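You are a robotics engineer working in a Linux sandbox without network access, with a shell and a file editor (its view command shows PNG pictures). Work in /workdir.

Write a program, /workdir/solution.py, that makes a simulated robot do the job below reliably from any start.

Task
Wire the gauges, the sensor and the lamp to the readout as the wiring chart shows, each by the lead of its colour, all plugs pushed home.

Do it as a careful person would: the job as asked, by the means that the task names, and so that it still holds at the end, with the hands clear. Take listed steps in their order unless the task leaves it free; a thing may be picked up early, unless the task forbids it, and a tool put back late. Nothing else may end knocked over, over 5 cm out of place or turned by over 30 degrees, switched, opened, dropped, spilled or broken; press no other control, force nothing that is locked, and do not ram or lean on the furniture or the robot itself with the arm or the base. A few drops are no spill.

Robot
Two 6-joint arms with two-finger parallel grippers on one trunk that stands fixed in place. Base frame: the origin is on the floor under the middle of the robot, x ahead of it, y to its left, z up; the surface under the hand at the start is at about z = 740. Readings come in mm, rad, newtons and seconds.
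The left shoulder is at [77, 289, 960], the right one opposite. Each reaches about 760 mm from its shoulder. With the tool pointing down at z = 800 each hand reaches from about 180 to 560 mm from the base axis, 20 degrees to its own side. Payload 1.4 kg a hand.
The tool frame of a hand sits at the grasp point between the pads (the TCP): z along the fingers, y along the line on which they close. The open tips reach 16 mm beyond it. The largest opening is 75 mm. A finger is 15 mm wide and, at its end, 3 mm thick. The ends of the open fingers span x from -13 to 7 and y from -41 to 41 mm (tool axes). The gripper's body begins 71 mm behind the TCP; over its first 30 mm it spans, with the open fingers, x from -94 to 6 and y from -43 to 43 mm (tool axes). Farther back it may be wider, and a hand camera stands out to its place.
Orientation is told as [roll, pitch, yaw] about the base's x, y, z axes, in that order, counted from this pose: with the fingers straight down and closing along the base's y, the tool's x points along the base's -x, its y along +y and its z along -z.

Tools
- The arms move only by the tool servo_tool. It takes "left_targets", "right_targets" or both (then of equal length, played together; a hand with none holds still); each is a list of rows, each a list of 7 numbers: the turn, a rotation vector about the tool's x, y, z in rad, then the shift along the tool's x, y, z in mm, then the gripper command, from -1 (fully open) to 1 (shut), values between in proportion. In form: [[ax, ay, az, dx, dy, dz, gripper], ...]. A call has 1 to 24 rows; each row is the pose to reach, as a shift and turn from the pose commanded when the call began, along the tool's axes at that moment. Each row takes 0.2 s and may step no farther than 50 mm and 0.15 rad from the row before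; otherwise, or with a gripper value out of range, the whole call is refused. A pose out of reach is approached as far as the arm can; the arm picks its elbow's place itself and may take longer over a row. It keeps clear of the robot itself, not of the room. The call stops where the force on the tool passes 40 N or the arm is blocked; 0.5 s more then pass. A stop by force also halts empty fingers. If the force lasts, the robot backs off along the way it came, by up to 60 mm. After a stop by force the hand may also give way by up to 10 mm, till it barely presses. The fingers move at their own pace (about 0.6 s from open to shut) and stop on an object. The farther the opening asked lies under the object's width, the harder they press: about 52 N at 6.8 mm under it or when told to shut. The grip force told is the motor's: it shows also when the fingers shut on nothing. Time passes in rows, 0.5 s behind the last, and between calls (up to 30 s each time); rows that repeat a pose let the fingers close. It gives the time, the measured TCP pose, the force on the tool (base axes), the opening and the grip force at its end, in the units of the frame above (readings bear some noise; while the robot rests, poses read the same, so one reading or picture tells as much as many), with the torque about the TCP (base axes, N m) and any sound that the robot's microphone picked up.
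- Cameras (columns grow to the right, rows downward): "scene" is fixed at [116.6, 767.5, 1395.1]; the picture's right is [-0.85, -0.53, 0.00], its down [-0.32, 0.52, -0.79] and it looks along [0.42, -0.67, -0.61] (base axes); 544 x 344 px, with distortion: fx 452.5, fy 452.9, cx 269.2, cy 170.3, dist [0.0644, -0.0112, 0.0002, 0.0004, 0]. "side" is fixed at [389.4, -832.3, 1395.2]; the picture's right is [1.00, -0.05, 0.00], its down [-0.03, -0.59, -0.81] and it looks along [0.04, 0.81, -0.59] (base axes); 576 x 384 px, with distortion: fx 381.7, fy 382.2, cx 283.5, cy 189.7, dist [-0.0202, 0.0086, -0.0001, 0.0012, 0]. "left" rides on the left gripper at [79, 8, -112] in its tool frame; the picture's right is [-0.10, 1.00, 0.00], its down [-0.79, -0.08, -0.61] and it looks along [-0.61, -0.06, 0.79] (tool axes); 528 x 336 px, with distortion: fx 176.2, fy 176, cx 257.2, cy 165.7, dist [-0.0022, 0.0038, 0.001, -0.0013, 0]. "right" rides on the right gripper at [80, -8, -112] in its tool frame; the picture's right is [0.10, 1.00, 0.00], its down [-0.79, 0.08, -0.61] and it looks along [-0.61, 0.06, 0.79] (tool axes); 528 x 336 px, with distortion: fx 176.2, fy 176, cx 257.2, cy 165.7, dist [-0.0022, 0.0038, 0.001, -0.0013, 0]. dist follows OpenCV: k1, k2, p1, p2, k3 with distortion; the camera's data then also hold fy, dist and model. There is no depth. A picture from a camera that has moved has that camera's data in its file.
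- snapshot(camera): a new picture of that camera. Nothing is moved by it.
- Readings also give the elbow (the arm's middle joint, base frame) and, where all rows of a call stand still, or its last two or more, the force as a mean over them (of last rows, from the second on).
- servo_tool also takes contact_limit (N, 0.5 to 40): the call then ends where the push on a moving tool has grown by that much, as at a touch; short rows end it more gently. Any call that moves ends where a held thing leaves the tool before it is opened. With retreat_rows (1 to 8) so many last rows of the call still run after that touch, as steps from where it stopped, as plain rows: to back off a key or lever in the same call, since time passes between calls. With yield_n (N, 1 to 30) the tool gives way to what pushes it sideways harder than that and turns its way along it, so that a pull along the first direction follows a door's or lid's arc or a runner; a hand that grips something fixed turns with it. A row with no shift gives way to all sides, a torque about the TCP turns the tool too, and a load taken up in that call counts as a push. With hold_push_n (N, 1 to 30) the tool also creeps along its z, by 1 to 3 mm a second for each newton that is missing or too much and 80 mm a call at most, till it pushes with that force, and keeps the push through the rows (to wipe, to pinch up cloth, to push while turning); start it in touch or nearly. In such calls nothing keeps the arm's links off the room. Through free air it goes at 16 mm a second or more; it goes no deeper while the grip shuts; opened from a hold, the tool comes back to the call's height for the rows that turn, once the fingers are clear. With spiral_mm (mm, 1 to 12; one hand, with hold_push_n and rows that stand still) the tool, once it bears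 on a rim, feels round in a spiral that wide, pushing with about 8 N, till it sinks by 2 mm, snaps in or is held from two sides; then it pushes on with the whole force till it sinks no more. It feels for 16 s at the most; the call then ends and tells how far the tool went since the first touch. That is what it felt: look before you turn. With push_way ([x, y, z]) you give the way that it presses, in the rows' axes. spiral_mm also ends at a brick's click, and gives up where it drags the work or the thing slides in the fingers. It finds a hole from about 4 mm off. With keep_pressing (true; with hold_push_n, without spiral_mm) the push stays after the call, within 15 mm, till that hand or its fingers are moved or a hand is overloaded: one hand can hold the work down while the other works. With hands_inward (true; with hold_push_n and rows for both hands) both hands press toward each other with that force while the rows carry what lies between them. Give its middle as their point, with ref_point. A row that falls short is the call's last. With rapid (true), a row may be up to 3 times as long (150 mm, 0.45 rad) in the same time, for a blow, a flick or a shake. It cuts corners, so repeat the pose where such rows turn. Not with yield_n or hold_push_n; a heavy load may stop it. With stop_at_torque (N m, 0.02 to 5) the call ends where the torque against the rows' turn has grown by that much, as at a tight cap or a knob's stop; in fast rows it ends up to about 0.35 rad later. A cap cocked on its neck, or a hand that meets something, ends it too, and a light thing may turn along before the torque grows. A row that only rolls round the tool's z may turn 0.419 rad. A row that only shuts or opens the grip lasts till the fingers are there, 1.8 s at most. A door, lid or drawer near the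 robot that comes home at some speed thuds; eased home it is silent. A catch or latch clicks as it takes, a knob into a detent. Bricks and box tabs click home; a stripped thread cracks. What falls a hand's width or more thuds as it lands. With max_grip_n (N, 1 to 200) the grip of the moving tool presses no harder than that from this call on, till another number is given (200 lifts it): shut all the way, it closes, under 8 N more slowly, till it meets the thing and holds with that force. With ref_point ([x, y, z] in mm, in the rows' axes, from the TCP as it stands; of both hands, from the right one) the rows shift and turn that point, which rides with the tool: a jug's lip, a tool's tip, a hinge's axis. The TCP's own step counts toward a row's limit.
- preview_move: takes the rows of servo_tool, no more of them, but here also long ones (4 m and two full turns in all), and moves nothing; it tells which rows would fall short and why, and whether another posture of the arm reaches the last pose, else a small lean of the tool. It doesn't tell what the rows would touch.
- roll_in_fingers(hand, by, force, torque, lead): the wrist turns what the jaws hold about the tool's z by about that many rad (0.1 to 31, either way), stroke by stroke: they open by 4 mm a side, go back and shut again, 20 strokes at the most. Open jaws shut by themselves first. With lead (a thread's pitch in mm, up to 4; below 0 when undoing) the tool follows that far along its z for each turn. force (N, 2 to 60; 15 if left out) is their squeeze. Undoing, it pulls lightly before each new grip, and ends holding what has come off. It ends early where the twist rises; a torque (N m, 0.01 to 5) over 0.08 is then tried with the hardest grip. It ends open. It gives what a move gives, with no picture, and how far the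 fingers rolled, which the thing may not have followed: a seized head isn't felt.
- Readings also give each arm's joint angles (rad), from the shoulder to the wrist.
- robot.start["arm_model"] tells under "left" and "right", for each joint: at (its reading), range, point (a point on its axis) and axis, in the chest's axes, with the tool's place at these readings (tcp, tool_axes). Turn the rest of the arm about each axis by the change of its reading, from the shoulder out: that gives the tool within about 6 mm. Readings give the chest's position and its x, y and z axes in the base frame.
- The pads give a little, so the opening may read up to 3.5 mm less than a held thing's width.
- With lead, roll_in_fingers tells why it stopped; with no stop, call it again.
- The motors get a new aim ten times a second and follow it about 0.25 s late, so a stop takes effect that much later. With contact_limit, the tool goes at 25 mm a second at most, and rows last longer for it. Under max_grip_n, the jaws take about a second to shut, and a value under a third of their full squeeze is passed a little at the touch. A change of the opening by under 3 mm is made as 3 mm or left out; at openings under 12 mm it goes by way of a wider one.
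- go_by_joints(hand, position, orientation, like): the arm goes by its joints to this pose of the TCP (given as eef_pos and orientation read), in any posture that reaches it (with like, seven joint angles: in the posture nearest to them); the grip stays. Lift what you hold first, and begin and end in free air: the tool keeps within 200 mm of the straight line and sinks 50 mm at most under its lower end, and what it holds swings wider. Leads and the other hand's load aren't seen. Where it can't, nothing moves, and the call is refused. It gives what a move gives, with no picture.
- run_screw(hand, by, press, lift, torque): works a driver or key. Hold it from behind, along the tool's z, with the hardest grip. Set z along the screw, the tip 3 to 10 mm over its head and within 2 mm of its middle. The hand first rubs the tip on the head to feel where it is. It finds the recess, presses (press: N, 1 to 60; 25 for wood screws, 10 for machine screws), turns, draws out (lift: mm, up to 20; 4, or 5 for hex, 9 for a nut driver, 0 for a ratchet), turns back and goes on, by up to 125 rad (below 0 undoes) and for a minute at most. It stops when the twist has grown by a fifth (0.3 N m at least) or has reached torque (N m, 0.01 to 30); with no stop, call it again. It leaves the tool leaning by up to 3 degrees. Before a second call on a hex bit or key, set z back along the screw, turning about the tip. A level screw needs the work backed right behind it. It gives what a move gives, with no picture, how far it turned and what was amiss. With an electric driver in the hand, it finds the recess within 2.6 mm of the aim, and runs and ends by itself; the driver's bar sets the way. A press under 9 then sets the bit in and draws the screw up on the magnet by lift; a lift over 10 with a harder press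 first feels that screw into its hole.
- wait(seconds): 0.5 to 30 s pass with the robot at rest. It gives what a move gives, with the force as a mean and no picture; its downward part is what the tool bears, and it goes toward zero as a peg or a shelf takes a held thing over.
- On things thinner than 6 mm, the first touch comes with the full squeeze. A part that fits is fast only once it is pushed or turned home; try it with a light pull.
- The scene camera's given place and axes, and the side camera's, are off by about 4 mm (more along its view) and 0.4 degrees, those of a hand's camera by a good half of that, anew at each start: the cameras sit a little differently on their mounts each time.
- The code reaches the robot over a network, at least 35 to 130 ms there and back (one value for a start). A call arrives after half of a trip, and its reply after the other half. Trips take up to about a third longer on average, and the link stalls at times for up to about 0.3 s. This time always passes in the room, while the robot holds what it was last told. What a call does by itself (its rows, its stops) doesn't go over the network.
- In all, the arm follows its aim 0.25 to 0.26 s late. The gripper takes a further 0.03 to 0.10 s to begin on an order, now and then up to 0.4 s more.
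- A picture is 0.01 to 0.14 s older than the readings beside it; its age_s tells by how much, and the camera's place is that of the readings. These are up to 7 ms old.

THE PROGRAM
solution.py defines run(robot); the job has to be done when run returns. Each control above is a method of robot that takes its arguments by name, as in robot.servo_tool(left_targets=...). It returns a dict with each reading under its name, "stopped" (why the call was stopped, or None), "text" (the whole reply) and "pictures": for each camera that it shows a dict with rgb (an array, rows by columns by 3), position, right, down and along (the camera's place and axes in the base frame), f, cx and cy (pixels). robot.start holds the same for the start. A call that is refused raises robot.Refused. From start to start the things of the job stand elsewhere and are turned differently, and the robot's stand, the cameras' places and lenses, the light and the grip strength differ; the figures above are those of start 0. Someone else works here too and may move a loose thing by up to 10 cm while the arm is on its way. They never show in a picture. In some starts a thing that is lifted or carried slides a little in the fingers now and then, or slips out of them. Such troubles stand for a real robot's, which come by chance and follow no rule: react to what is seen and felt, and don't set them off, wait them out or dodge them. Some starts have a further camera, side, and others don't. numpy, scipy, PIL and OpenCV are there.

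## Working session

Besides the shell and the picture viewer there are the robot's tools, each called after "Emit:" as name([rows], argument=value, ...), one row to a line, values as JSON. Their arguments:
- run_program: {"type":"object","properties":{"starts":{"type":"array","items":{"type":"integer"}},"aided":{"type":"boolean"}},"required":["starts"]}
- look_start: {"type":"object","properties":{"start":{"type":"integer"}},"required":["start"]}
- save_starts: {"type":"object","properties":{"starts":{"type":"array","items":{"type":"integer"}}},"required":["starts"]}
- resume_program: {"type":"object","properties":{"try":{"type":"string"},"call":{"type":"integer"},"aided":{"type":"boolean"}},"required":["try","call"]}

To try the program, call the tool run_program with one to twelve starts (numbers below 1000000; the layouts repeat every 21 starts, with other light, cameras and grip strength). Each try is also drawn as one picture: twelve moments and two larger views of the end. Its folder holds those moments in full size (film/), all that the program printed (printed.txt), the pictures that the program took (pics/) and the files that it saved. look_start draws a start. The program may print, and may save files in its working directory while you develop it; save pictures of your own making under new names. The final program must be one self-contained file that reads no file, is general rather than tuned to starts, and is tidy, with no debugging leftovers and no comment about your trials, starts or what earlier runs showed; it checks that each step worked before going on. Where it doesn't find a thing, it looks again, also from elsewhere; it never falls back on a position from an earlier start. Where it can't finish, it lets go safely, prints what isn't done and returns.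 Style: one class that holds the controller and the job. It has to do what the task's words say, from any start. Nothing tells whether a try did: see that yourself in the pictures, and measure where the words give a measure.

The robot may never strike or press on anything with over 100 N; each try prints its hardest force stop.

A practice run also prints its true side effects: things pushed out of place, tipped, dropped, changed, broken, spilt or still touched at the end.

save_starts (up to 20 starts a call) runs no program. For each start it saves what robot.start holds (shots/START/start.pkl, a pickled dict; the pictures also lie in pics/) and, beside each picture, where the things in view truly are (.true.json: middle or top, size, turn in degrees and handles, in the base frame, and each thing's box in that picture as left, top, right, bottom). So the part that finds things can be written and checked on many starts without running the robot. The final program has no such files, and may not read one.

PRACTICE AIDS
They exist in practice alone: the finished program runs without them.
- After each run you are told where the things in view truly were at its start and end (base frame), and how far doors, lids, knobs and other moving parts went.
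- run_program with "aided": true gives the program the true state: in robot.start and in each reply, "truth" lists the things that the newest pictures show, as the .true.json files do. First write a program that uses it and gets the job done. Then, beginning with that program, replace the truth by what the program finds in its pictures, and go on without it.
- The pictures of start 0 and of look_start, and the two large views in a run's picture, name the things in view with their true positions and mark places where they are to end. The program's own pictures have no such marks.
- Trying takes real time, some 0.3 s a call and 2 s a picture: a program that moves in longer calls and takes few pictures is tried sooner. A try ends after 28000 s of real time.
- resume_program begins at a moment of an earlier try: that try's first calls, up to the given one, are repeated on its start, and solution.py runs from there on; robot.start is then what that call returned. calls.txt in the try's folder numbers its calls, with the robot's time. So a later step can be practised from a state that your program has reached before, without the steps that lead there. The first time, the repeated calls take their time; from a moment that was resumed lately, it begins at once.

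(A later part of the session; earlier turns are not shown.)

```bash
cd /workdir && cat src/10_vision.py
```

```text
# ---------------------------------------------------------------- vision

@dataclass
class View:
    """A picture with its camera; `blocked` marks where the robot hides the scene."""

    rgb: np.ndarray
    frame: np.ndarray
    focal: np.ndarray
    centre: np.ndarray
    lens: np.ndarray
    blocked: np.ndarray

    @classmethod
    def of(cls, picture):
        rotation = nearest_rotation(np.array([picture[k] for k in ("right", "down", "along")]).T)
        return cls(picture["rgb"].astype(np.float32), pose(rotation, picture["position"]),
                   np.array([picture["f"], picture.get("fy", picture["f"])]),
                   np.array([picture["cx"], picture["cy"]]),
                   np.array(picture.get("dist", np.zeros(5)), float),
                   np.zeros(picture["rgb"].shape[:2], np.float32))

    @property
    def eye(self):
        return self.frame[:3, 3]

    def moved(self, correction):
        return replace(self, frame=correction @ self.frame)

    def project(self, points):
        local = (np.asarray(points, float) - self.eye) @ self.frame[:3, :3]
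        depth = np.maximum(local[..., 2], 1.0)
        x, y = local[..., 0] / depth, local[..., 1] / depth
        k1, k2, p1, p2, k3 = self.lens
        r = np.minimum(x * x + y * y, 3.5)
        gain = 1 + r * (k1 + r * (k2 + r * k3))
        return self.centre + self.focal * np.stack(
            [x * gain + 2 * p1 * x * y + p2 * (r + 2 * x * x),
             y * gain + 2 * p2 * x * y + p1 * (r + 2 * y * y)], -1)

    def rays(self, pixels):
        normal = (np.asarray(pixels, float).reshape(-1, 1, 2) - self.centre) / self.focal
        normal = cv2.undistortPoints(normal, np.eye(3), self.lens).reshape(-1, 2)
        return unit(np.c_[normal, np.ones(len(normal))] @ self.frame[:3, :3].T)

    def sees(self, pixels):
        return sample(self.blocked, pixels, outside=1.0) < 0.01

    def cover(self, points):
        """Mark the picture where the hull of these points is."""
        pixels = np.clip(self.project(points), -9999, 9999).round().astype(np.int32)
        cv2.fillConvexPoly(self.blocked, cv2.convexHull(pixels), 1)

    def block(self, spheres):
        """Mark the picture where these spheres are."""
        around = np.linspace(0, 2 * np.pi, 12, endpoint=False)[:, None]
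        for *middle, radius in spheres:
            way = middle - self.eye
            distance = np.linalg.norm(way)
            if way @ self.frame[:3, 2] >= 1.2 * radius:
                a = unit(np.cross(way, self.frame[:3, 1]))
                rim = np.cos(around) * a + np.sin(around) * np.cross(way / distance, a)
                self.cover(middle + rim * radius / np.sqrt(1 - (radius / distance) ** 2))


def sample(image, pixels, outside=None, method=cv2.INTER_LINEAR):
    """The image's values at pixels of any shape; beyond its border `outside`, or the border's."""
    shape = pixels.shape[:-1]
    flat = np.clip(pixels, -9999, 9999).reshape(-1, 2).astype(np.float32)
    count = len(flat)
    flat = np.vstack([flat, np.zeros((1024 - count % 1024, 2), np.float32)]).reshape(-1, 1024, 2)
    border = cv2.BORDER_REPLICATE if outside is None else cv2.BORDER_CONSTANT
    values = cv2.remap(image, flat, None, method, borderMode=border, borderValue=outside or 0)
    return values.reshape((-1,) + image.shape[2:])[:count].reshape(shape + image.shape[2:])


def ramp(values, low, high):
    return np.clip((values - low) / (high - low), 0, 1)


def likeness(rgb, colour):
    """For each pixel, from 0 to 1, how much it has this colour."""
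    hue, saturation, value = np.moveaxis(cv2.cvtColor(rgb / 255, cv2.COLOR_RGB2HSV), -1, 0)
    if colour == "black":
        around = cv2.morphologyEx(cv2.blur(value, (3, 3)), cv2.MORPH_CLOSE, np.ones((41, 41)))
        value = value / (around + 0.02)
        return ramp(value, 0.7, 0.3) * ramp(saturation * value, 0.2, 0.1)
    off = np.abs((hue - HUES[colour] + 180) % 360 - 180)
    width = 25 if colour in ("blue", "green") else 12
    return ramp(off, width + 2, width - 4) * ramp(saturation, 0.22, 0.52) * ramp(value, 0.08, 0.16)


def image_normals(view, points, ways):
    pixels = view.project(points)
    along = unit(view.project(points + 0.5 * ways) - pixels)
    return pixels, along, np.stack([-along[..., 1], along[..., 0]], -1)


def find_edges(view, points, ways, reach):
    """Search across each projected edge for the picture's; gives pixels, normals, strength."""
    pixels, along, normal = image_normals(view, points, ways)
    steps = np.arange(-reach - 1, reach + 1.01, 0.25)
    grid = (pixels[:, None, None] + normal[:, None, None] * steps[:, None, None]
            + along[:, None, None] * np.array([-1.0, 0, 1])[:, None])
    profile = sample(view.rgb, grid, method=cv2.INTER_CUBIC).mean(2)
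    change = np.linalg.norm(profile[:, 6:] - profile[:, :-6], axis=2)
    peak = change.argmax(1)
    inner = np.clip(peak, 1, change.shape[1] - 2)
    a, b, c = (change[np.arange(len(peak)), inner + k] for k in (-1, 0, 1))
    offset = steps[inner + 3] + 0.125 * (a - c) / np.minimum(a - 2 * b + c, -1e-6)
    found = pixels + normal * offset[:, None]
    clear = view.sees(found + 2 * normal) & view.sees(found - 2 * normal)
    return found, normal, np.where((peak == inner) & clear, b, 0)


def edge_evidence(view, points, ways, weights, frames, blur):
    """For each of the frames, how well the picture's edges back the edges carried by it."""
    image = cv2.GaussianBlur(view.rgb, (0, 0), blur)
    across = blur * image_normals(view, points, ways)[2]
    pixels = view.project(points @ frames[:, :3, :3].swapaxes(1, 2) + frames[:, None, :3, 3])
    change = np.linalg.norm(sample(image, pixels + across) - sample(image, pixels - across), axis=2)
    return ((np.minimum(change, 35) - 12) * view.sees(pixels)) @ weights


def fit_step(view, frame, points, found, normals, weights, scale, prior):
    """One robust step that moves `frame` (in its own axes) so that its points meet the picture's.

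    The prior is the frame that was expected and the inverse of its covariance.
    """
    pixels = view.project(carry(frame, points))
    error = ((found - pixels) * normals).sum(1)
    slope = np.stack([((view.project(carry(frame, points + step)) - pixels) * normals).sum(1) * 10
                      for step in 0.1 * np.eye(3)], 1)
    jacobian = np.c_[slope, np.cross(points, slope)]
    weights = weights / (1 + (error / scale) ** 2) ** 2
    expected, information = prior
    total = jacobian.T @ (jacobian * weights[:, None]) + information
    pull = jacobian.T @ (weights * error) + information @ twist_of(inverse(frame) @ expected)
    return frame @ screw(np.linalg.solve(total, pull)), error, total


def spread(millimetres, degrees):
    """The covariance of a pose with these standard deviations."""
    return np.diag(sizes(millimetres, degrees) ** 2)


def bench_edges(view):
    """The edges of the housings and of the display that this view can see, and their weights.

    Edges that crowd together in the picture are easily mistaken and count for little.
    """
    low, high = box_limits(HOUSINGS.values())
    parts = [box_outline((a + b) / 2, (b - a) / 2, HOUSING_ROUNDING, view.eye, 4)
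             for a, b in zip(low, high)]
    x0, x1, y0, y1 = DISPLAY
    top = HOUSINGS["readout"][4]
    long = [(x, y, top) for x in (x0, x1) for y in np.linspace(y0 + 3, y1 - 3, 28)]
    short = [(x, y, top) for y in (y0, y1) for x in np.linspace(x0 + 3, x1 - 3, 7)]
    parts.append((np.array(long + short), np.repeat(np.eye(3)[[1, 0]], [56, 14], 0), np.ones(70)))
    points, ways, outer = (np.concatenate(part) for part in zip(*parts))
    keep = ~hidden(points, view.eye, low + 1.5, high - 1.5) & view.sees(view.project(points))
    keep &= ((points - view.eye) @ view.frame[:3, 2] > 25)
    keep &= ~hidden(points, view.eye, *box_limits(FITTINGS, HOUSINGS["lamp"][4]))
    points, ways, outer = points[keep], ways[keep], outer[keep]
    pixels, along, normal = image_normals(view, points, ways)
    apart = pixels - pixels[:, None]
    along, across = (np.abs(np.einsum("ijk,ik->ij", apart, way)) for way in (along, normal))
    in_line = ((along < 4) & (across < 0.7)).sum(1)
    beside = ((along < 4) & (across < 4)).sum(1) > in_line
    weights = np.where(outer, 1.0, 0.3) * np.where(points[:, 2] < 3, 0.7, 1)
    weights *= np.where(beside, 0.2, 1)
    keep = np.arange(len(points)) % np.maximum(in_line // 2, 1) == 0
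    return points[keep], ways[keep], weights[keep]


def socket_frame(name):
    """At the socket's mouth, with z the way in."""
    return tool_pose(SOCKETS[name], 0, 90 if name in DEVICE_SOCKETS else 0)


def find_socket(view, name, reach=2.0):
    """The pixel of a socket's dark hole in its light ring, or None."""
    frame = socket_frame(name)
    radius = 3.0 if name in WIDE_SOCKETS else 2.0
    around = np.linspace(0, 2 * np.pi, 12, endpoint=False)
    circle = np.c_[np.cos(around), np.sin(around), np.zeros(12)]
    hole, ring = (view.project(carry(frame, circle * r)) for r in (0.45 * radius, radius + 0.8))
    if (unit(frame[:3, 3] - view.eye) @ frame[:3, 2] < 0.3 or np.ptp(ring, axis=0).min() < 3.5
            or not view.sees(ring).all()):
        return None
    steps = np.arange(-reach, reach + 0.01, 0.1)
    moves = np.stack(np.meshgrid(steps, steps), -1).reshape(-1, 1, 2)
    grey = np.log(view.rgb.mean(2) + 10)
    inside, outside = (sample(grey, p + moves, method=cv2.INTER_CUBIC) for p in (hole, ring))
    score = outside.mean(1) - inside.mean(1)
    best = score.argmax()
    even = (outside[best] - inside[best].mean()).min() > 0.3 * score[best]
    if score[best] < 0.12 or not even or np.abs(moves[best]).max() > reach - 0.15:
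        return None
    return view.project(frame[:3, 3]) + moves[best, 0]


def fit_bench(view, pivot, doubt, frame):
    """Fit the bench, first taken to have its pivot at `frame`, to the picture.

    Gives that frame, its covariance and the weight of the edges that back it.
    """
    prior = (shift(pivot), np.linalg.inv(doubt))
    points, ways, weights = bench_edges(view.moved(shift(pivot) @ inverse(frame)))
    if len(points) < 10:
        return frame, doubt, 0
    holes = {}
    for reach in (4, 3, 2.5, 2, 1.5, 1.5, 1.5):
        now = view.moved(shift(pivot) @ inverse(frame))
        found, normals, strength = find_edges(now, points, ways, reach)
        if reach == 2:
            holes = {name: find_socket(now, name) for name in SOCKETS}
            holes = {name: pixel for name, pixel in holes.items() if pixel is not None}
        spots = np.reshape([SOCKETS[name] for name in holes], (-1, 3)).repeat(2, 0)
        pixels = np.reshape(list(holes.values()), (-1, 2)).repeat(2, 0)
        trust = np.r_[weights * ramp(strength, 8, 30), np.full(len(spots), 6.0)]
        frame, error, total = fit_step(
            view, frame, np.vstack([points, spots]) - pivot, np.vstack([found, pixels]),
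            np.vstack([normals, np.tile(np.eye(2), (len(holes), 1))]), 2 * trust, reach / 2, prior)
    return frame, np.linalg.inv(total), trust @ np.exp(-(error / 0.7) ** 2)


def register(view, pivot, doubt):
    """Correct a view's pose by the bench that it shows.

    The view may be off by a shift and a turn about the pivot, of the covariance `doubt`.
    Gives the correction, its covariance and the weight of the edges that back it.
    """
    points, ways, weights = bench_edges(view)
    if len(points) < 10:
        return np.eye(4), doubt, 0
    root, dice = np.linalg.cholesky(doubt), np.random.default_rng(0)
    guess, starts = np.zeros(6), [shift(pivot)]
    for width, blur in ((1.3, 3.0), (0.4, 2.0), (0.15, 1.2)):
        draws = guess + width * dice.standard_normal((600, 6))
        frames = np.array([shift(pivot) @ screw(root @ draw) @ shift(-pivot) for draw in draws])
        score = edge_evidence(view, points, ways, weights, frames, blur) - 4 * (draws ** 2).sum(1)
        guess = draws[score.argmax()]
    starts.append(shift(pivot) @ screw(root @ guess))
    fits = [fit_bench(view, pivot, doubt, start) for start in starts]
    strain = [np.sum(np.linalg.solve(root, twist_of(shift(-pivot) @ fit[0])) ** 2) for fit in fits]
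    frame, covariance, backing = fits[np.argmax([fit[2] for fit in fits] - 0.5 * np.array(strain))]
    return shift(pivot) @ inverse(frame), covariance, backing


def locate_bench(views):
    """The bench frame in the base frame, from views given in the base frame."""
    marks = {"blue": "micrometer", "green": "ring gauge", "yellow": "sensor"}
    grid = np.stack(np.meshgrid(np.arange(200, 520, 5.0), np.arange(-260, 260, 5.0),
                                [TABLE_HEIGHT], indexing="ij"), -1).reshape(-1, 3)
    score = np.zeros(len(grid))
    for view in views:
        for colour, name in marks.items():
            x0, x1, y0, y1, top = HOUSINGS[name]
            spots = [(x, y, z) for y in np.linspace(y0 + 6, y1 - 6, 4)
                     for x, z in ((x0, 8), (x0, 30), (x0 + 6, top), (x0 + 25, top), (x1 - 5, top))]
            image = cv2.GaussianBlur(likeness(view.rgb, colour), (0, 0), 1.5)
            score += sample(image, view.project(grid[:, None] + spots), outside=0.0).mean(1)
    rough = shift(grid[score.argmax()])
    steps = np.arange(-36, 37, 3.0)
    frames = np.array([shift(x, y, 0) @ turn([0, 0, np.radians(angle)])
                       for x in steps for y in steps for angle in range(-6, 7, 2)])
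    score = np.zeros(len(frames))
    for view in views:
        view = view.moved(inverse(rough))
        points, ways, weights = bench_edges(view)
        if len(points):
            score += edge_evidence(view, points[::2], ways[::2], weights[::2], frames, 1.5)
    return rough @ frames[score.argmax()]
```

```bash
cd /workdir && cat src/20_plugs.py
```

```text
def on_table(points, margin):
    x0, x1, y0, y1 = TABLE
    x, y = points[..., 0], points[..., 1]
    return (x > x0 + margin) & (x < x1 - margin) & (y > y0 + margin) & (y < y1 - margin)


def on_plane(view, pixels, height):
    rays = view.rays(pixels)
    return view.eye + rays * (height - view.eye[2]) / np.minimum(rays[:, 2:], -1e-3)


def table_map(view, height, step, middle=None, size=None):
    """Points of a level plane over the table, their pixels, and which of them the view sees."""
    if middle is None:
        bounds = np.reshape(TABLE, (2, 2))
        middle, size = bounds.mean(1), np.ptp(bounds, axis=1) / 2
    xs, ys = (np.arange(-s, s + 0.01, step) + m for s, m in zip(size * np.ones(2), middle))
    grid = np.stack(np.meshgrid(xs, ys, [height]), -1)[:, :, 0]
    pixels = view.project(grid)
    seen = view.sees(pixels) & on_table(grid, 2) & ((grid - view.eye) @ view.frame[:3, 2] > 20)
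    low, high = box_limits([*HOUSINGS.values(), *FITTINGS, CHART_ROOM])
    seen[seen] = ~hidden(grid[seen], view.eye, low - 1, high + 1)
    return grid, pixels, seen


def at_places(chart, points):
    """The values of a map of the whole table at these points."""
    return sample(chart, (points[..., :2] - (TABLE[0], TABLE[2])) / MAP_STEP, outside=0.0)


def long_marks(marks, length):
    """Where the marks join up to at least this length, as a cable does and a plug's sleeve does not."""
    _, labels, boxes, _ = cv2.connectedComponentsWithStats(cv2.dilate(np.uint8(marks), np.ones((3, 3))))
    return (np.hypot(boxes[:, 2], boxes[:, 3]) > length)[labels] & (labels > 0)


def plug_outline(view, plug):
    """The silhouette of a plug's body: points and ways in its frame, pixels, outward normals."""
    points, ways, outer = box_outline(np.zeros(3), PLUG_HALF, PLUG_ROUNDING,
                                      carry(inverse(plug), view.eye), 3)
    points, ways = points[outer], ways[outer]
    pixels, _, normals = image_normals(view, carry(plug, points), ways @ plug[:3, :3].T)
    normals *= np.sign(((pixels - view.project(plug[:3, 3])) * normals).sum(1))[:, None]
    return points, ways, pixels, normals


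def match_plug(view, tint, plugs, reach, step):
    """Which of these plug poses, shifted in the picture, fits best: score, pose and pixel."""
    steps = np.arange(-reach, reach + 0.01, step)
    moves = np.stack(np.meshgrid(steps, steps), -1).reshape(-1, 1, 2)
    best = (-1, None, None)
    for plug in plugs:
        _, _, rim, normals = plug_outline(view, plug)
        middle = view.project(plug[:3, 3])
        inside, outside = (sample(tint, rim + k * normals + moves) for k in (-1.5, 1.5))
        shape = (np.clip(1.6 * (inside - outside), -0.5, 1) * view.sees(rim + moves)).mean(1)
        score = shape * sample(tint, (rim + middle) / 2 + moves).mean(1)
        if score.max() > best[0]:
            best = (score.max(), plug, middle + moves[score.argmax(), 0])
    return best


def tail_evidence(view, tint, dark, plug):
    """How plainly a dark sleeve and a cable leave the rear of this plug, from 0 to 1."""
    _, _, rim, normals = plug_outline(view, plug)
    hull = cv2.convexHull((rim + 1.5 * normals).astype(np.float32))

    def shown(image, points):
        pixels = view.project(carry(plug, points))
        free = view.sees(pixels) & [cv2.pointPolygonTest(hull, tuple(map(float, p)), False) < 0
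                                    for p in pixels]
        return (sample(image, pixels) @ free + 0.3) / (free.sum() + 1)

    sleeve = shown(dark, [(0, y, z) for y in (-2, 0, 2) for z in (-19, -21.5, -24)])
    steps = np.arange(3, 34, 3.0)
    cable = max(shown(tint, np.c_[droop * steps, (slant + bend * steps) * steps, -28 - steps])
                for droop, slant, bend in product((0, 0.15), np.linspace(-0.4, 0.4, 9), (-0.012, 0, 0.012)))
    return 0.4 * sleeve + 0.6 * cable


def find_plugs(view, colour, middle=None, size=None):
    """The plugs of a colour that lie on the table, as (score, pose), the surest first."""
    tint, dark = (likeness(view.rgb, c).astype(np.float32) for c in (colour, "black"))
    grid, pixels, seen = table_map(view, PLUG_HALF[0], 2.0, middle, size)
    bulk = cv2.blur(sample(tint, pixels) * seen, (7, 7))
    peaks = np.argwhere((bulk > 0.55) & (bulk == cv2.dilate(bulk, np.ones((9, 9)))))
    plugs, tried = [], []
    for row, column in sorted(peaks, key=lambda peak: -bulk[tuple(peak)]):
        place = grid[row, column]
        if len(tried) > 40 or any(np.linalg.norm(place - other) < 12 for other in tried):
            continue
        tried.append(place)
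        scale = view.focal[0] / ((place - view.eye) @ view.frame[:3, 2])
        heading = 0
        for turns, reach, step in ((range(0, 180, 15), 14, 2), (range(-9, 10, 3), 3, 0.75)):
            guesses = [lying_plug(*place[:2], heading + angle) for angle in turns]
            score, plug, pixel = match_plug(view, tint, guesses, reach * scale, step * scale)
            place, heading = on_plane(view, pixel, PLUG_HALF[0])[0], heading_of(plug)
            if score < 0.3:
                break
        if score > 0.4 and box_distance(place, *box_limits(HOUSINGS.values())) > 5 and on_table(place, 4):
            ends = [lying_plug(*place[:2], heading + angle) for angle in (0, 180)]
            tails = [tail_evidence(view, tint, dark, plug) for plug in ends]
            plugs.append((0.6 * score + 0.4 * max(tails), ends[np.argmax(tails)]))
    plugs.sort(key=lambda found: -found[0])
    return [(score, plug) for k, (score, plug) in enumerate(plugs) if score > 0.5
            and all(np.linalg.norm(plug[:2, 3] - other[:2, 3]) > 17 for _, other in plugs[:k])]


def fit_plug(view, colour, plug, doubt, reach=3):
    """Refine a plug's pose, of covariance `doubt`, on the edges of its body.

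    Gives the pose, its covariance and the share of its outline that the picture backs.
    """
    prior = (plug, np.linalg.inv(doubt))
    tint = likeness(view.rgb, colour).astype(np.float32)
    for reach in (reach, reach, 2, 2, 1.5, 1.5):
        points, ways, pixels, outward = plug_outline(view, plug)
        found, normals, strength = find_edges(view, carry(plug, points), ways @ plug[:3, :3].T,
                                              reach)
        drop = sample(tint, found - 2 * outward) - sample(tint, found + 2.5 * outward)
        weights = 3 * ramp(strength, 8, 30) * ramp(drop, 0.1, 0.5)
        plug, error, total = fit_step(view, plug, points, found + 0.2 * outward, normals,
                                      weights, reach / 2, prior)
    return plug, np.linalg.inv(total), np.mean((np.abs(error) < 0.7) & (weights > 0.5))


def plug_guesses(view, plug, unsure):
    """How a plug that was found on the table may lie, as (pose, covariance, score).

    It lies flat, or its stiff cable holds it up, rolled to any angle.  The table's height is
    known with the variance `unsure`.
    """
    guesses = [(plug, spread((np.sqrt(0.5 + unsure), 3, 3), (5, 2, 2)), 0.25)]
    for roll in (-22, 0, 22, 45):
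        rolled = plug @ turn([0, 0, np.radians(roll)])
        sight = np.r_[unit(carry(inverse(rolled), view.eye)), 0, 0, 0]
        guesses.append((rolled @ shift(3 * sight[:3]),
                        spread(2.5, (8, 8, 12)) + 36 * np.outer(sight, sight), 0))
    return guesses


def richness(rgb, colour):
    """How much of this colour each pixel holds; a white gloss does not change it."""
    if colour == "black":
        return -rgb.mean(-1) / 2
    pure = cv2.cvtColor(np.float32([[[HUES[colour], 1, 1]]]), cv2.COLOR_HSV2RGB).ravel()
    return rgb @ unit(pure - pure.mean())


def held_edges(plug, up):
    """The edges of a held plug that run from finger to finger, as its camera sees them from behind.

    Gives points, with the ways that lead off the rear face, for the front of the upper side, the
    rear face's upper edge, its lower edge beside the sleeve, and the sleeve's foot.
    """
    steps = np.linspace(-1, 1, 21)
    square = np.array([(a, b, 0) for a in steps for b in steps if max(abs(a), abs(b)) == 1])
    core = square * (PLUG_HALF - PLUG_ROUNDING) @ plug[:3, :3].T
    middle, beside = np.linspace(-5, 5, 9), np.array([-6, -5.3, -4.6, 4.6, 5.3, 6])
    edges = []
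    for end, out, columns in ((1, up, middle), (-1, up, middle), (-1, -up, beside)):
        aside = columns[:, None] - core[:, 1]
        bulge = np.sqrt(np.maximum(PLUG_ROUNDING ** 2 - aside ** 2, 0))
        last = np.argmax(core @ out + np.where(bulge > 0, bulge, -99), 1)
        points = core[last] + np.outer(bulge[np.arange(len(last)), last], out)
        points[:, 1] = columns
        edges.append((points + carry(plug, (0, 0, end * (PLUG_HALF[2] - PLUG_ROUNDING))), out))
    around = np.linspace(-1, 1, 7)[:, None]
    ring = np.cos(around) * unit(up - plug[:3, 2] * (plug[:3, 2] @ up)) + np.sin(around) * (0, 1, 0)
    return edges + [(carry(plug, (0, 0, -PLUG_HALF[2])) + SLEEVE_RADIUS * ring, -ring)]


def find_held(view, colour, held, width):
    """A held plug's pose, from a view in the tool frame, and how clearly the plug shows.

    The view tells the plug's angle and its place across the line of sight; poses close to `held`
    are favoured.  The opening of the fingers tells how far the plug is rolled about its pin, but
    not which way.  The upper side, seen at a slant, is glossy and may have lost its colour.
    """
    up = np.cross(unit((held[:3, 3] - view.eye) * (1, 0, 1)), (0, 1, 0))
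    steps = np.linspace(-2.5, 2.5, 61)
    moves = np.outer(2.5 * steps, up)[:, None]
    roll = np.radians(np.interp(width, (15.5, 16.5, 17.7, 18.6, 19), (0, 10, 20, 30, 45)))

    def contrast(points, ways, plain=0.0):
        inside, outside = (sample(view.rgb, view.project(points + k * ways + moves),
                                  method=cv2.INTER_CUBIC) for k in (-0.8, 0.8))
        return np.sqrt(np.maximum(richness(inside - outside, colour),
                                  plain * np.linalg.norm(inside - outside, axis=-1))).mean(1)

    best = (-np.inf, held, 0)
    for step, roll in product(steps, {roll, -roll}):
        plug = held @ turn([0, np.radians(8 * step), 0])
        if plug[:3, 2] @ up < 0:
            continue
        (front, _), (crease, _), rear, foot = held_edges(plug @ turn([0, 0, roll]), up)
        clear = contrast(*rear) + (contrast(*foot) if colour != "black" else 0)
        side_shows = ramp(view.project(front[4])[1] - view.project(crease[4])[1], 1, 2.5)
        runs_on = contrast(front[[2, 6]] + [(0, -8, 0), (0, 8, 0)], up, 0.6)      # as a cable would
        apart = steps ** 2 + step ** 2
        scores = (clear + 0.7 * contrast(crease - 0.6 * up, up, 0.6)
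                  + side_shows * (contrast(front, up, 0.6) - 0.3 * runs_on - 1.5)
                  - 0.15 * apart + 1.2 * np.exp(-apart / 0.4))
        k = scores.argmax()
        if scores[k] > best[0]:
            best = (scores[k], shift(moves[k, 0]) @ plug, clear[k])
    return best[1:]


def find_cable(marks_at, spot, reach):
    """The stretch of cable nearest to a spot, and how well it shows; both given like lying plugs."""
    line = np.array([(PLUG_HALF[0] - LEAD_RADIUS, 0, z) for z in range(-10, 11, 2)])
    moves = [(y, angle) for y in np.arange(-reach, reach + 0.1) for angle in range(-30, 31, 10)]
    spots = [lying_plug(*carry(spot, (0, y, 0))[:2], heading_of(spot) + angle) for y, angle in moves]
    scores = marks_at(np.array([carry(other, line) for other in spots])).mean(1)
    best = np.argmax(scores - 0.1 * np.square(np.divide(moves, (reach, 30))).sum(1))
    return scores[best], spots[best]


def trace_cable(marks, plug):
    """Spots on the cable that leaves a lying plug, from a map of its colour."""
    spots, spot = [], plug @ shift(0, 0, -30)
    for _ in range(12):
        score, spot = find_cable(lambda points: at_places(marks, points), spot @ shift(0, 0, -18), 8)
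        if score > 0.3:
            spots.append(spot)
    return spots


def find_mounting(views):
    """How far a hand's camera sits from where it is said to, from views in the tool frame.

    The open fingers are matched as dark wedges before a lighter ground.
    """
    edges = np.vstack([FINGER_EDGES, FINGER_EDGES * (1, -1, 1)])
    points = np.linspace(edges[:, 0], edges[:, 1], 9, axis=1)
    _, _, outward = image_normals(views[0], points, unit(edges[:, 1:] - edges[:, :1]))
    middles = views[0].project(np.repeat([(-2, 39, 5), (-2, -39, 5)], 3, 0))[:, None]
    outward *= np.sign(((views[0].project(points) - middles) * outward).sum(-1, keepdims=True))
    greys = [np.log(view.rgb.mean(2) + 10) for view in views]
    best = np.zeros(3)
    for reach, step in ((11, 1), (1.5, 0.2)):
        steps = np.arange(-reach, reach + 0.01, step)
        moves = best + np.stack(np.meshgrid(steps, steps, steps), -1).reshape(-1, 3)
        pixels = views[0].project(points.reshape(-1, 3) - moves[:, None])
        across = 0.8 * outward.reshape(-1, 2)
        rise = np.array([sample(grey, pixels + across) - sample(grey, pixels - across)
                         for grey in greys])
        best = moves[np.minimum(rise, 0.4 + 0.3 * rise).mean((0, 2)).argmax()]
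    return best
```

```bash
cd /workdir && sed -n 1,330p src/30_job.py
```

```text
# ---------------------------------------------------------------- the robot and its job

class Wiring:
    """The controller and the job.

    The arms' readings are some millimetres and degrees off.  Every picture of the bench from a
    hand's camera gives a fix on that error, and all goals are true poses in the bench frame.
    """

    def __init__(self, robot):
        self.robot, self.reading = robot, robot.start
        start, pictures = robot.start, robot.start["pictures"]
        self.fixed_cameras = [name for name in pictures if name not in HANDS]
        self.to_bench = inverse(locate_bench([View.of(pictures[c]) for c in self.fixed_cameras]))
        chest = self.to_bench @ pose(np.transpose(start["chest axes"]), start["chest position"])
        self.chain = {hand: Chain.of(start["arm_model"][hand], chest) for hand in HANDS}
        self.aim = {hand: self.read(hand) for hand in HANDS}
        self.opening = dict.fromkeys(HANDS, FULL_OPENING)
        self.fixes = {hand: [] for hand in HANDS}
        self.error_model = dict.fromkeys(HANDS)
        self.mounting = {hand: find_mounting([self.in_tool_frame(hand, pictures[hand])])
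                         for hand in HANDS}
        self.held = dict.fromkeys(HANDS)        # the plug's pose in the tool frame
        self.seated = {}                        # socket: colour
        self.maps = {}                          # colour: where on the table it was seen
        self.colour = None                      # of the lead in work
        self.tether = None                      # where that lead leaves its seated plug
        self.heard = set()

    # ------------------------------------------------------------ where the hands are

    def read(self, hand):
        rotation = Rotation.from_euler("xyz", self.reading[f"{hand}_orientation"]).as_matrix()
        return self.to_bench @ pose(rotation * (-1, 1, -1), self.reading[f"{hand}_eef_pos"])

    def angles(self, hand):
        return np.array(self.reading[f"{hand}_joint angles"])[JOINTS]

    def width(self, hand):
        return self.reading[f"{hand}_gripper_width"]

    def error_causes(self, hand, angles):
        """How offsets of the joints, the tool and the bench move the tool, each scaled to its size."""
        tool, jacobian = self.chain[hand].jacobian(angles)
        bench = np.eye(6)
        bench[:3, 3:] = np.cross(np.eye(3), tool[:3, 3]).T
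        return np.hstack([jacobian * np.radians([0.5, 0.5, 0.7, 2, 2, 2]),
                          np.kron(np.eye(2), tool[:3, :3]) * sizes(3, 1.5),
                          bench * sizes((10, 10, 2), (0.2, 0.2, 1.5))])

    @staticmethod
    def error_link(first, second):
        """The covariance between the errors in two postures, each given as (angles, causes)."""
        apart = np.sum((first[0] - second[0]) ** 2)
        local = np.exp(-apart / 0.8) + 0.2 * np.exp(-apart / 0.03)
        return first[1] @ second[1].T + local * spread(1.5, 0.5)

    def add_fix(self, hand, error, covariance):
        angles, fixes = self.angles(hand), self.fixes[hand]
        for fix in fixes:
            fix[2] += spread(0.4, 0.1) * np.exp(-np.sum((fix[0][0] - angles) ** 2))
        fixes.append([(angles, self.error_causes(hand, angles)), error, covariance])
        del fixes[:-50]
        links = np.block([[self.error_link(a[0], b[0]) + a[2] * (a is b) for b in fixes]
                          for a in fixes])
        self.error_model[hand] = np.linalg.inv(links)

    def error(self, hand, angles):
        """The nudge from the read pose to the true one in a posture, and its covariance."""
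        posture, fixes = (angles, self.error_causes(hand, angles)), self.fixes[hand]
        covariance = self.error_link(posture, posture)
        if not fixes:
            return np.zeros(6), covariance
        links = np.hstack([self.error_link(posture, fix[0]) for fix in fixes])
        gain = links @ self.error_model[hand]
        return gain @ np.concatenate([fix[1] for fix in fixes]), covariance - gain @ links.T

    def where(self, hand):
        return nudge(self.read(hand), self.error(hand, self.angles(hand))[0])

    def posture_for(self, hand, goal):
        """The pose to be read and the joint angles that truly put the tool at the goal, or None."""
        chain = self.chain[hand]
        angles = chain.solve(goal)
        for _ in range(2):
            if angles is None:
                return None
            read = nudge(goal, -self.error(hand, angles)[0])
            angles = chain.solve(read, angles)
        return None if angles is None else (read, angles)

    def spheres(self, hand):
        spheres = self.chain[hand].spheres(self.angles(hand), self.width(hand))
        spheres[:, :3] = carry(self.where(hand) @ inverse(self.read(hand)), spheres[:, :3])
        return spheres

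    # ------------------------------------------------------------ looking

    def in_tool_frame(self, hand, picture):
        return View.of(picture).moved(inverse(self.read(hand)) @ self.to_bench)

    def look(self, hand):
        """A view from the hand's camera, set right by the bench wherever that shows."""
        return self.place(hand, self.robot.snapshot(camera=hand)["pictures"][hand])

    def place(self, hand, picture):
        tool = self.where(hand)
        view = self.in_tool_frame(hand, picture).moved(tool @ shift(self.mounting[hand]))
        for other in HANDS:
            view.block(self.spheres(other))
        for corners in hand_hulls(self.width(hand)):
            view.cover(carry(tool, corners))
        if self.held[hand] is not None:
            view.block([(*carry(tool @ self.held[hand], (0, 0, z)), 13) for z in (-30, -15, 0, 15)])
        doubt = self.error(hand, self.angles(hand))[1] + spread(1.5, 0.5)
        correction, covariance, backing = register(view, tool[:3, 3], doubt)
        if backing >= 15:
            self.add_fix(hand, difference(correction @ tool, self.read(hand)), 2 * covariance)
            view = view.moved(self.where(hand) @ inverse(tool))
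        view.block([(*carry(socket_frame(name), (0, 0, z)), 11) for name in self.seated for z in (-9, -23)])
        return view

    # ------------------------------------------------------------ moving

    def servo(self, hand, poses, pressing=False, **options):
        """Play poses, as they are to be read; tells whether all were played.

        In free air the poses count from where the tool is, so its lag does not add up.
        """
        for first in range(0, len(poses), 24):
            rows = [twist_of(inverse(self.aim[hand]) @ goal)[[3, 4, 5, 0, 1, 2]].tolist()
                    + [1 - 2 * self.opening[hand] / FULL_OPENING] for goal in poses[first:first + 24]]
            self.reading = self.robot.servo_tool(**{f"{hand}_targets": rows}, **options)
            text = self.reading["text"]
            self.heard.update(sound for sound in ("snap", "pop") if sound in text.partition("heard")[2])
            halted = self.reading["stopped"] or "out of reach" in text
            self.aim[hand] = self.read(hand) if halted else poses[first + len(rows) - 1]
            if self.held[hand] is not None and self.width(hand) < THINNEST:
                self.held[hand] = None
                raise Trouble(f"the {self.colour} lead has slipped out")
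            if halted:
                return False
        if not pressing:
            self.aim[hand] = self.read(hand)
        return True

    def glide(self, hand, *goals, step=20, **options):
        """Move straight through true poses."""
        poses = [self.aim[hand]]
        for goal in goals:
            posture = self.posture_for(hand, goal)
            if posture is None:
                raise Trouble(f"the {hand} hand cannot reach its goal")
            poses += between(poses[-1], posture[0], step, 0.1)
        return self.servo(hand, poses[1:], **options)

    def grip(self, hand, opening, force=200):
        self.opening[hand] = opening
        self.servo(hand, [self.aim[hand]] * 2, pressing=True, max_grip_n=force)

    def obstacles(self):
        boxes = [*HOUSINGS.values(), *FITTINGS, CHART_ROOM]
        for name, (length, half) in product(self.seated, ((32, 8), (46, 3))):
            x, y, z = SOCKETS[name]
            boxes.append((x - length, x, y - half, y + half, z + half) if name in DEVICE_SOCKETS
                         else (x - half, x + half, y - half, y + half, z + length))
        low, high = box_limits(boxes)
        shelf = carry(self.to_bench, np.reshape(SHELF, (3, 2)).T)
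        return np.vstack([low, shelf[0]]), np.vstack([high, shelf[1]])

    def clearance(self, hand, angles, opening, held=None):
        """How far the arm in this posture, with what it holds, keeps off everything that stands."""
        chain = self.chain[hand]
        read = chain.links(angles)[0]
        tool = nudge(read, self.error(hand, angles)[0])
        spheres = chain.spheres(angles, opening)
        spheres[:, :3] = carry(tool @ inverse(read), spheres[:, :3])
        over_table = (spheres[:, 2] - spheres[:, 3])[spheres[:, 3] > 7].min()
        if held is not None:
            plug = carry(tool @ held, [(0, 0, -9), (0, 0, 9), (0, 0, 26)])
            spheres = np.vstack([spheres, np.c_[plug, (9, 9, 3)]])
        return min(over_table, (box_distance(spheres[:, :3], *self.obstacles()) - spheres[:, 3]).min())

    def room(self, hand, goals, opening):
        """The least clearance (mm) or joint slack (degrees) at these poses; -1 if out of reach."""
        least = np.inf
        for goal in goals:
            posture = self.posture_for(hand, goal)
            if posture is None:
                return -1
            least = min(least, self.chain[hand].slack(posture[1]),
                        self.clearance(hand, posture[1], opening))
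            if least < 0:
                break
        return least

    def spare_lead(self, tool, held):
        """How much farther the tool could take a held lead from its seated end."""
        if self.tether is None:
            return np.inf
        tail = tool[:3, 3] - 40 * (tool @ held)[:3, 2]
        return LEAD_SPAN - np.linalg.norm(held[:3, 3]) - np.linalg.norm(tail - self.tether)

    def travel(self, hand, goal, via=()):
        """Rise, swing over by way of those poses `via` that are in reach, and come down to the goal."""
        chain, here, held = self.chain[hand], self.where(hand), self.held[hand]
        opening = self.opening[hand] if held is None else 16
        best = (-np.inf, None, None)
        for height, back in ((100, 0), (100, 40), (150, 0), (150, 60), (70, 30), (230, 0), (230, 60),
                             (250, 130)):
            raised = [shift(*back * unit(chain.points[0, :2] - p[:2, 3]), max(0, height - p[2, 3])) @ p
                      for p in (here, *via, goal)]
            stops = [self.posture_for(hand, p) for p in (*raised, goal)]
            if any(stops[k] is None for k in (0, -2, -1)):
                continue
            over = [stops[0][1]]
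            for _, angles in filter(None, stops[1:-1]):
                over += list(np.linspace(over[-1], angles,
                                         2 + int(np.abs(angles - over[-1]).max() / 0.1)))[1:]
            ends = [chain.solve(p, stop[1])
                    for stop, end in ((stops[0], self.read(hand)), (stops[-2], stops[-1][0]))
                    for p in between(stop[0], end, 20, 1)[:-1]]
            if any(angles is None for angles in ends):
                continue
            way = [chain.links(angles)[0] for angles in over]
            room = min([self.clearance(hand, angles, opening, held) - 15 for angles in over]
                       + [self.clearance(hand, angles, opening) for angles in ends])
            if held is not None and self.tether is not None:
                spare = [self.spare_lead(p, held) for p in (self.read(hand), stops[-1][0], *way)]
                room = min(room, min(spare) - min(0, min(spare[:2]) - 15))
            if room > best[0]:
                best = (room, way, stops)
            if room > 0:
                break
        room, way, stops = best
        if room < -12:
            raise Trouble(f"the {hand} hand finds no free way")
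        poses = [self.aim[hand]]
        for waypoint in (stops[0][0], *way[1:-1], stops[-2][0], stops[-1][0]):
            poses += between(poses[-1], waypoint, 35, 0.14)
        if not self.servo(hand, poses[1:]):
            raise Trouble(f"the {hand} hand was stopped on its way")

    def bring(self, hand, goal):
        """Carry a lead to the goal, round the instruments so that it hooks on none of them."""
        here, side = self.where(hand), SIDE[hand]
        x, y = here[:2, 3]
        via = []
        if self.tether is not None:
            return self.travel(hand, goal)
        if x > DEVICE_SOCKETS["lamp"][0]:
            y = side * max(side * y, OUTSIDE)
            via.append(shift(0, y - here[1, 3], 0) @ here)
        if x > LANE:
            via.append(pose(goal[:3, :3], (LANE, y, 0)))
        if goal[0, 3] > LANE and abs(goal[1, 3]) < OUTSIDE - 50:
            via.append(pose(goal[:3, :3], (LANE, goal[1, 3], 0)))
        self.travel(hand, goal, via)

    def bear(self, hand, goal, point, forces):
        """Command a true pose, and as much more as the soft joints give to each push at the point."""
        posture = self.posture_for(hand, goal)
        if posture is None:
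            raise Trouble(f"the {hand} hand cannot reach its goal")
        chain, angles, poses = self.chain[hand], posture[1], [self.aim[hand]]
        for force in forces:
            torques = chain.jacobian(angles)[1].T @ np.r_[force, np.cross(point - goal[:3, 3], force)]
            poses += between(poses[-1], chain.links(angles + torques / STIFFNESS)[0], 20, 0.1)
        return self.servo(hand, poses[1:], pressing=True)

    # ------------------------------------------------------------ finding the leads

    def chart_table(self, view):
        """Enter what the view shows of the table into the maps of the leads."""
        grid, pixels, seen = table_map(view, LEAD_RADIUS, MAP_STEP)
        seen &= np.linalg.norm(grid - view.eye, axis=-1) < 3.2 * view.eye[2]
        for colour in PIN_LENGTH:
            marks = sample(likeness(view.rgb, colour).astype(np.float32), pixels) * seen
            if colour == "black":
                marks *= long_marks(marks > 0.3, 50 / MAP_STEP)
            self.maps[colour] = np.where(seen, marks, self.maps[colour])

    def gaps(self, unknown):
        """A map of the distance to the other leads; `unknown` tells whether unseen parts count."""
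        others = np.max([marks for colour, marks in self.maps.items() if colour != self.colour], 0)
        free = np.uint8(np.nan_to_num(others, nan=unknown) < 0.35)
        return MAP_STEP * cv2.distanceTransform(free, cv2.DIST_L2, 3)

    def survey(self, hand):
        """Look over the hand's side of the table; after each look, give the plugs found so far."""
        plugs = []
        self.maps = {name: np.full(MAP_SHAPE, np.nan, np.float32) for name in PIN_LENGTH}
        for x, y, z, heading, tilt in VIEWPOINTS:
            goal = tool_pose((x, SIDE[hand] * y, z), SIDE[hand] * heading, tilt)
            if self.room(hand, [goal], GRASP_OPENING) < 5:
                continue
            self.opening[hand] = GRASP_OPENING
            self.travel(hand, goal)
            view = self.look(hand)
            self.chart_table(view)
            for _, plug in find_plugs(view, self.colour):
                if all(np.linalg.norm(plug[:2, 3] - other[:2, 3]) > 20 for other in plugs):
                    plugs.append(plug)
            yield plugs

    # ------------------------------------------------------------ taking a plug

    @staticmethod
    def grasp_pose(plug, tilt, yaw):
        """The tool's pose on a lying plug; with no yaw, the camera is on the side of the lead."""
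        tool = tool_pose((0, 0, 0), heading_of(plug) + yaw, tilt)
        across = carry(plug, (0, 0, -3)) - carry(tool, GRIP_POINT)
        return shift(*across[:2], plug[2, 3] - 6 - carry(tool, FINGERTIPS)[:, 2].min()) @ tool

    def plan_grasp(self, hand, plug, ways, margin=3):
        """The first of these ways that has room, or None."""
        for way in ways:
            tool = self.grasp_pose(plug, *way)
            outward = shift(*3 * margin * unit(tool[:2, 3] - self.chain[hand].points[0, :2]), HOVER)
            if (self.room(hand, [tool, shift(0, 0, HOVER) @ tool], GRASP_OPENING) > margin
                    and self.posture_for(hand, outward @ tool)):
                return way
        return None

    def pick(self, hand, plug, way):
        """Come down on a lying plug, looking again on the way, and lift it."""
        colour = self.colour
        self.opening[hand] = GRASP_OPENING
        self.travel(hand, shift(0, 0, HOVER) @ self.grasp_pose(plug, *way))
        view = self.look(hand)
```

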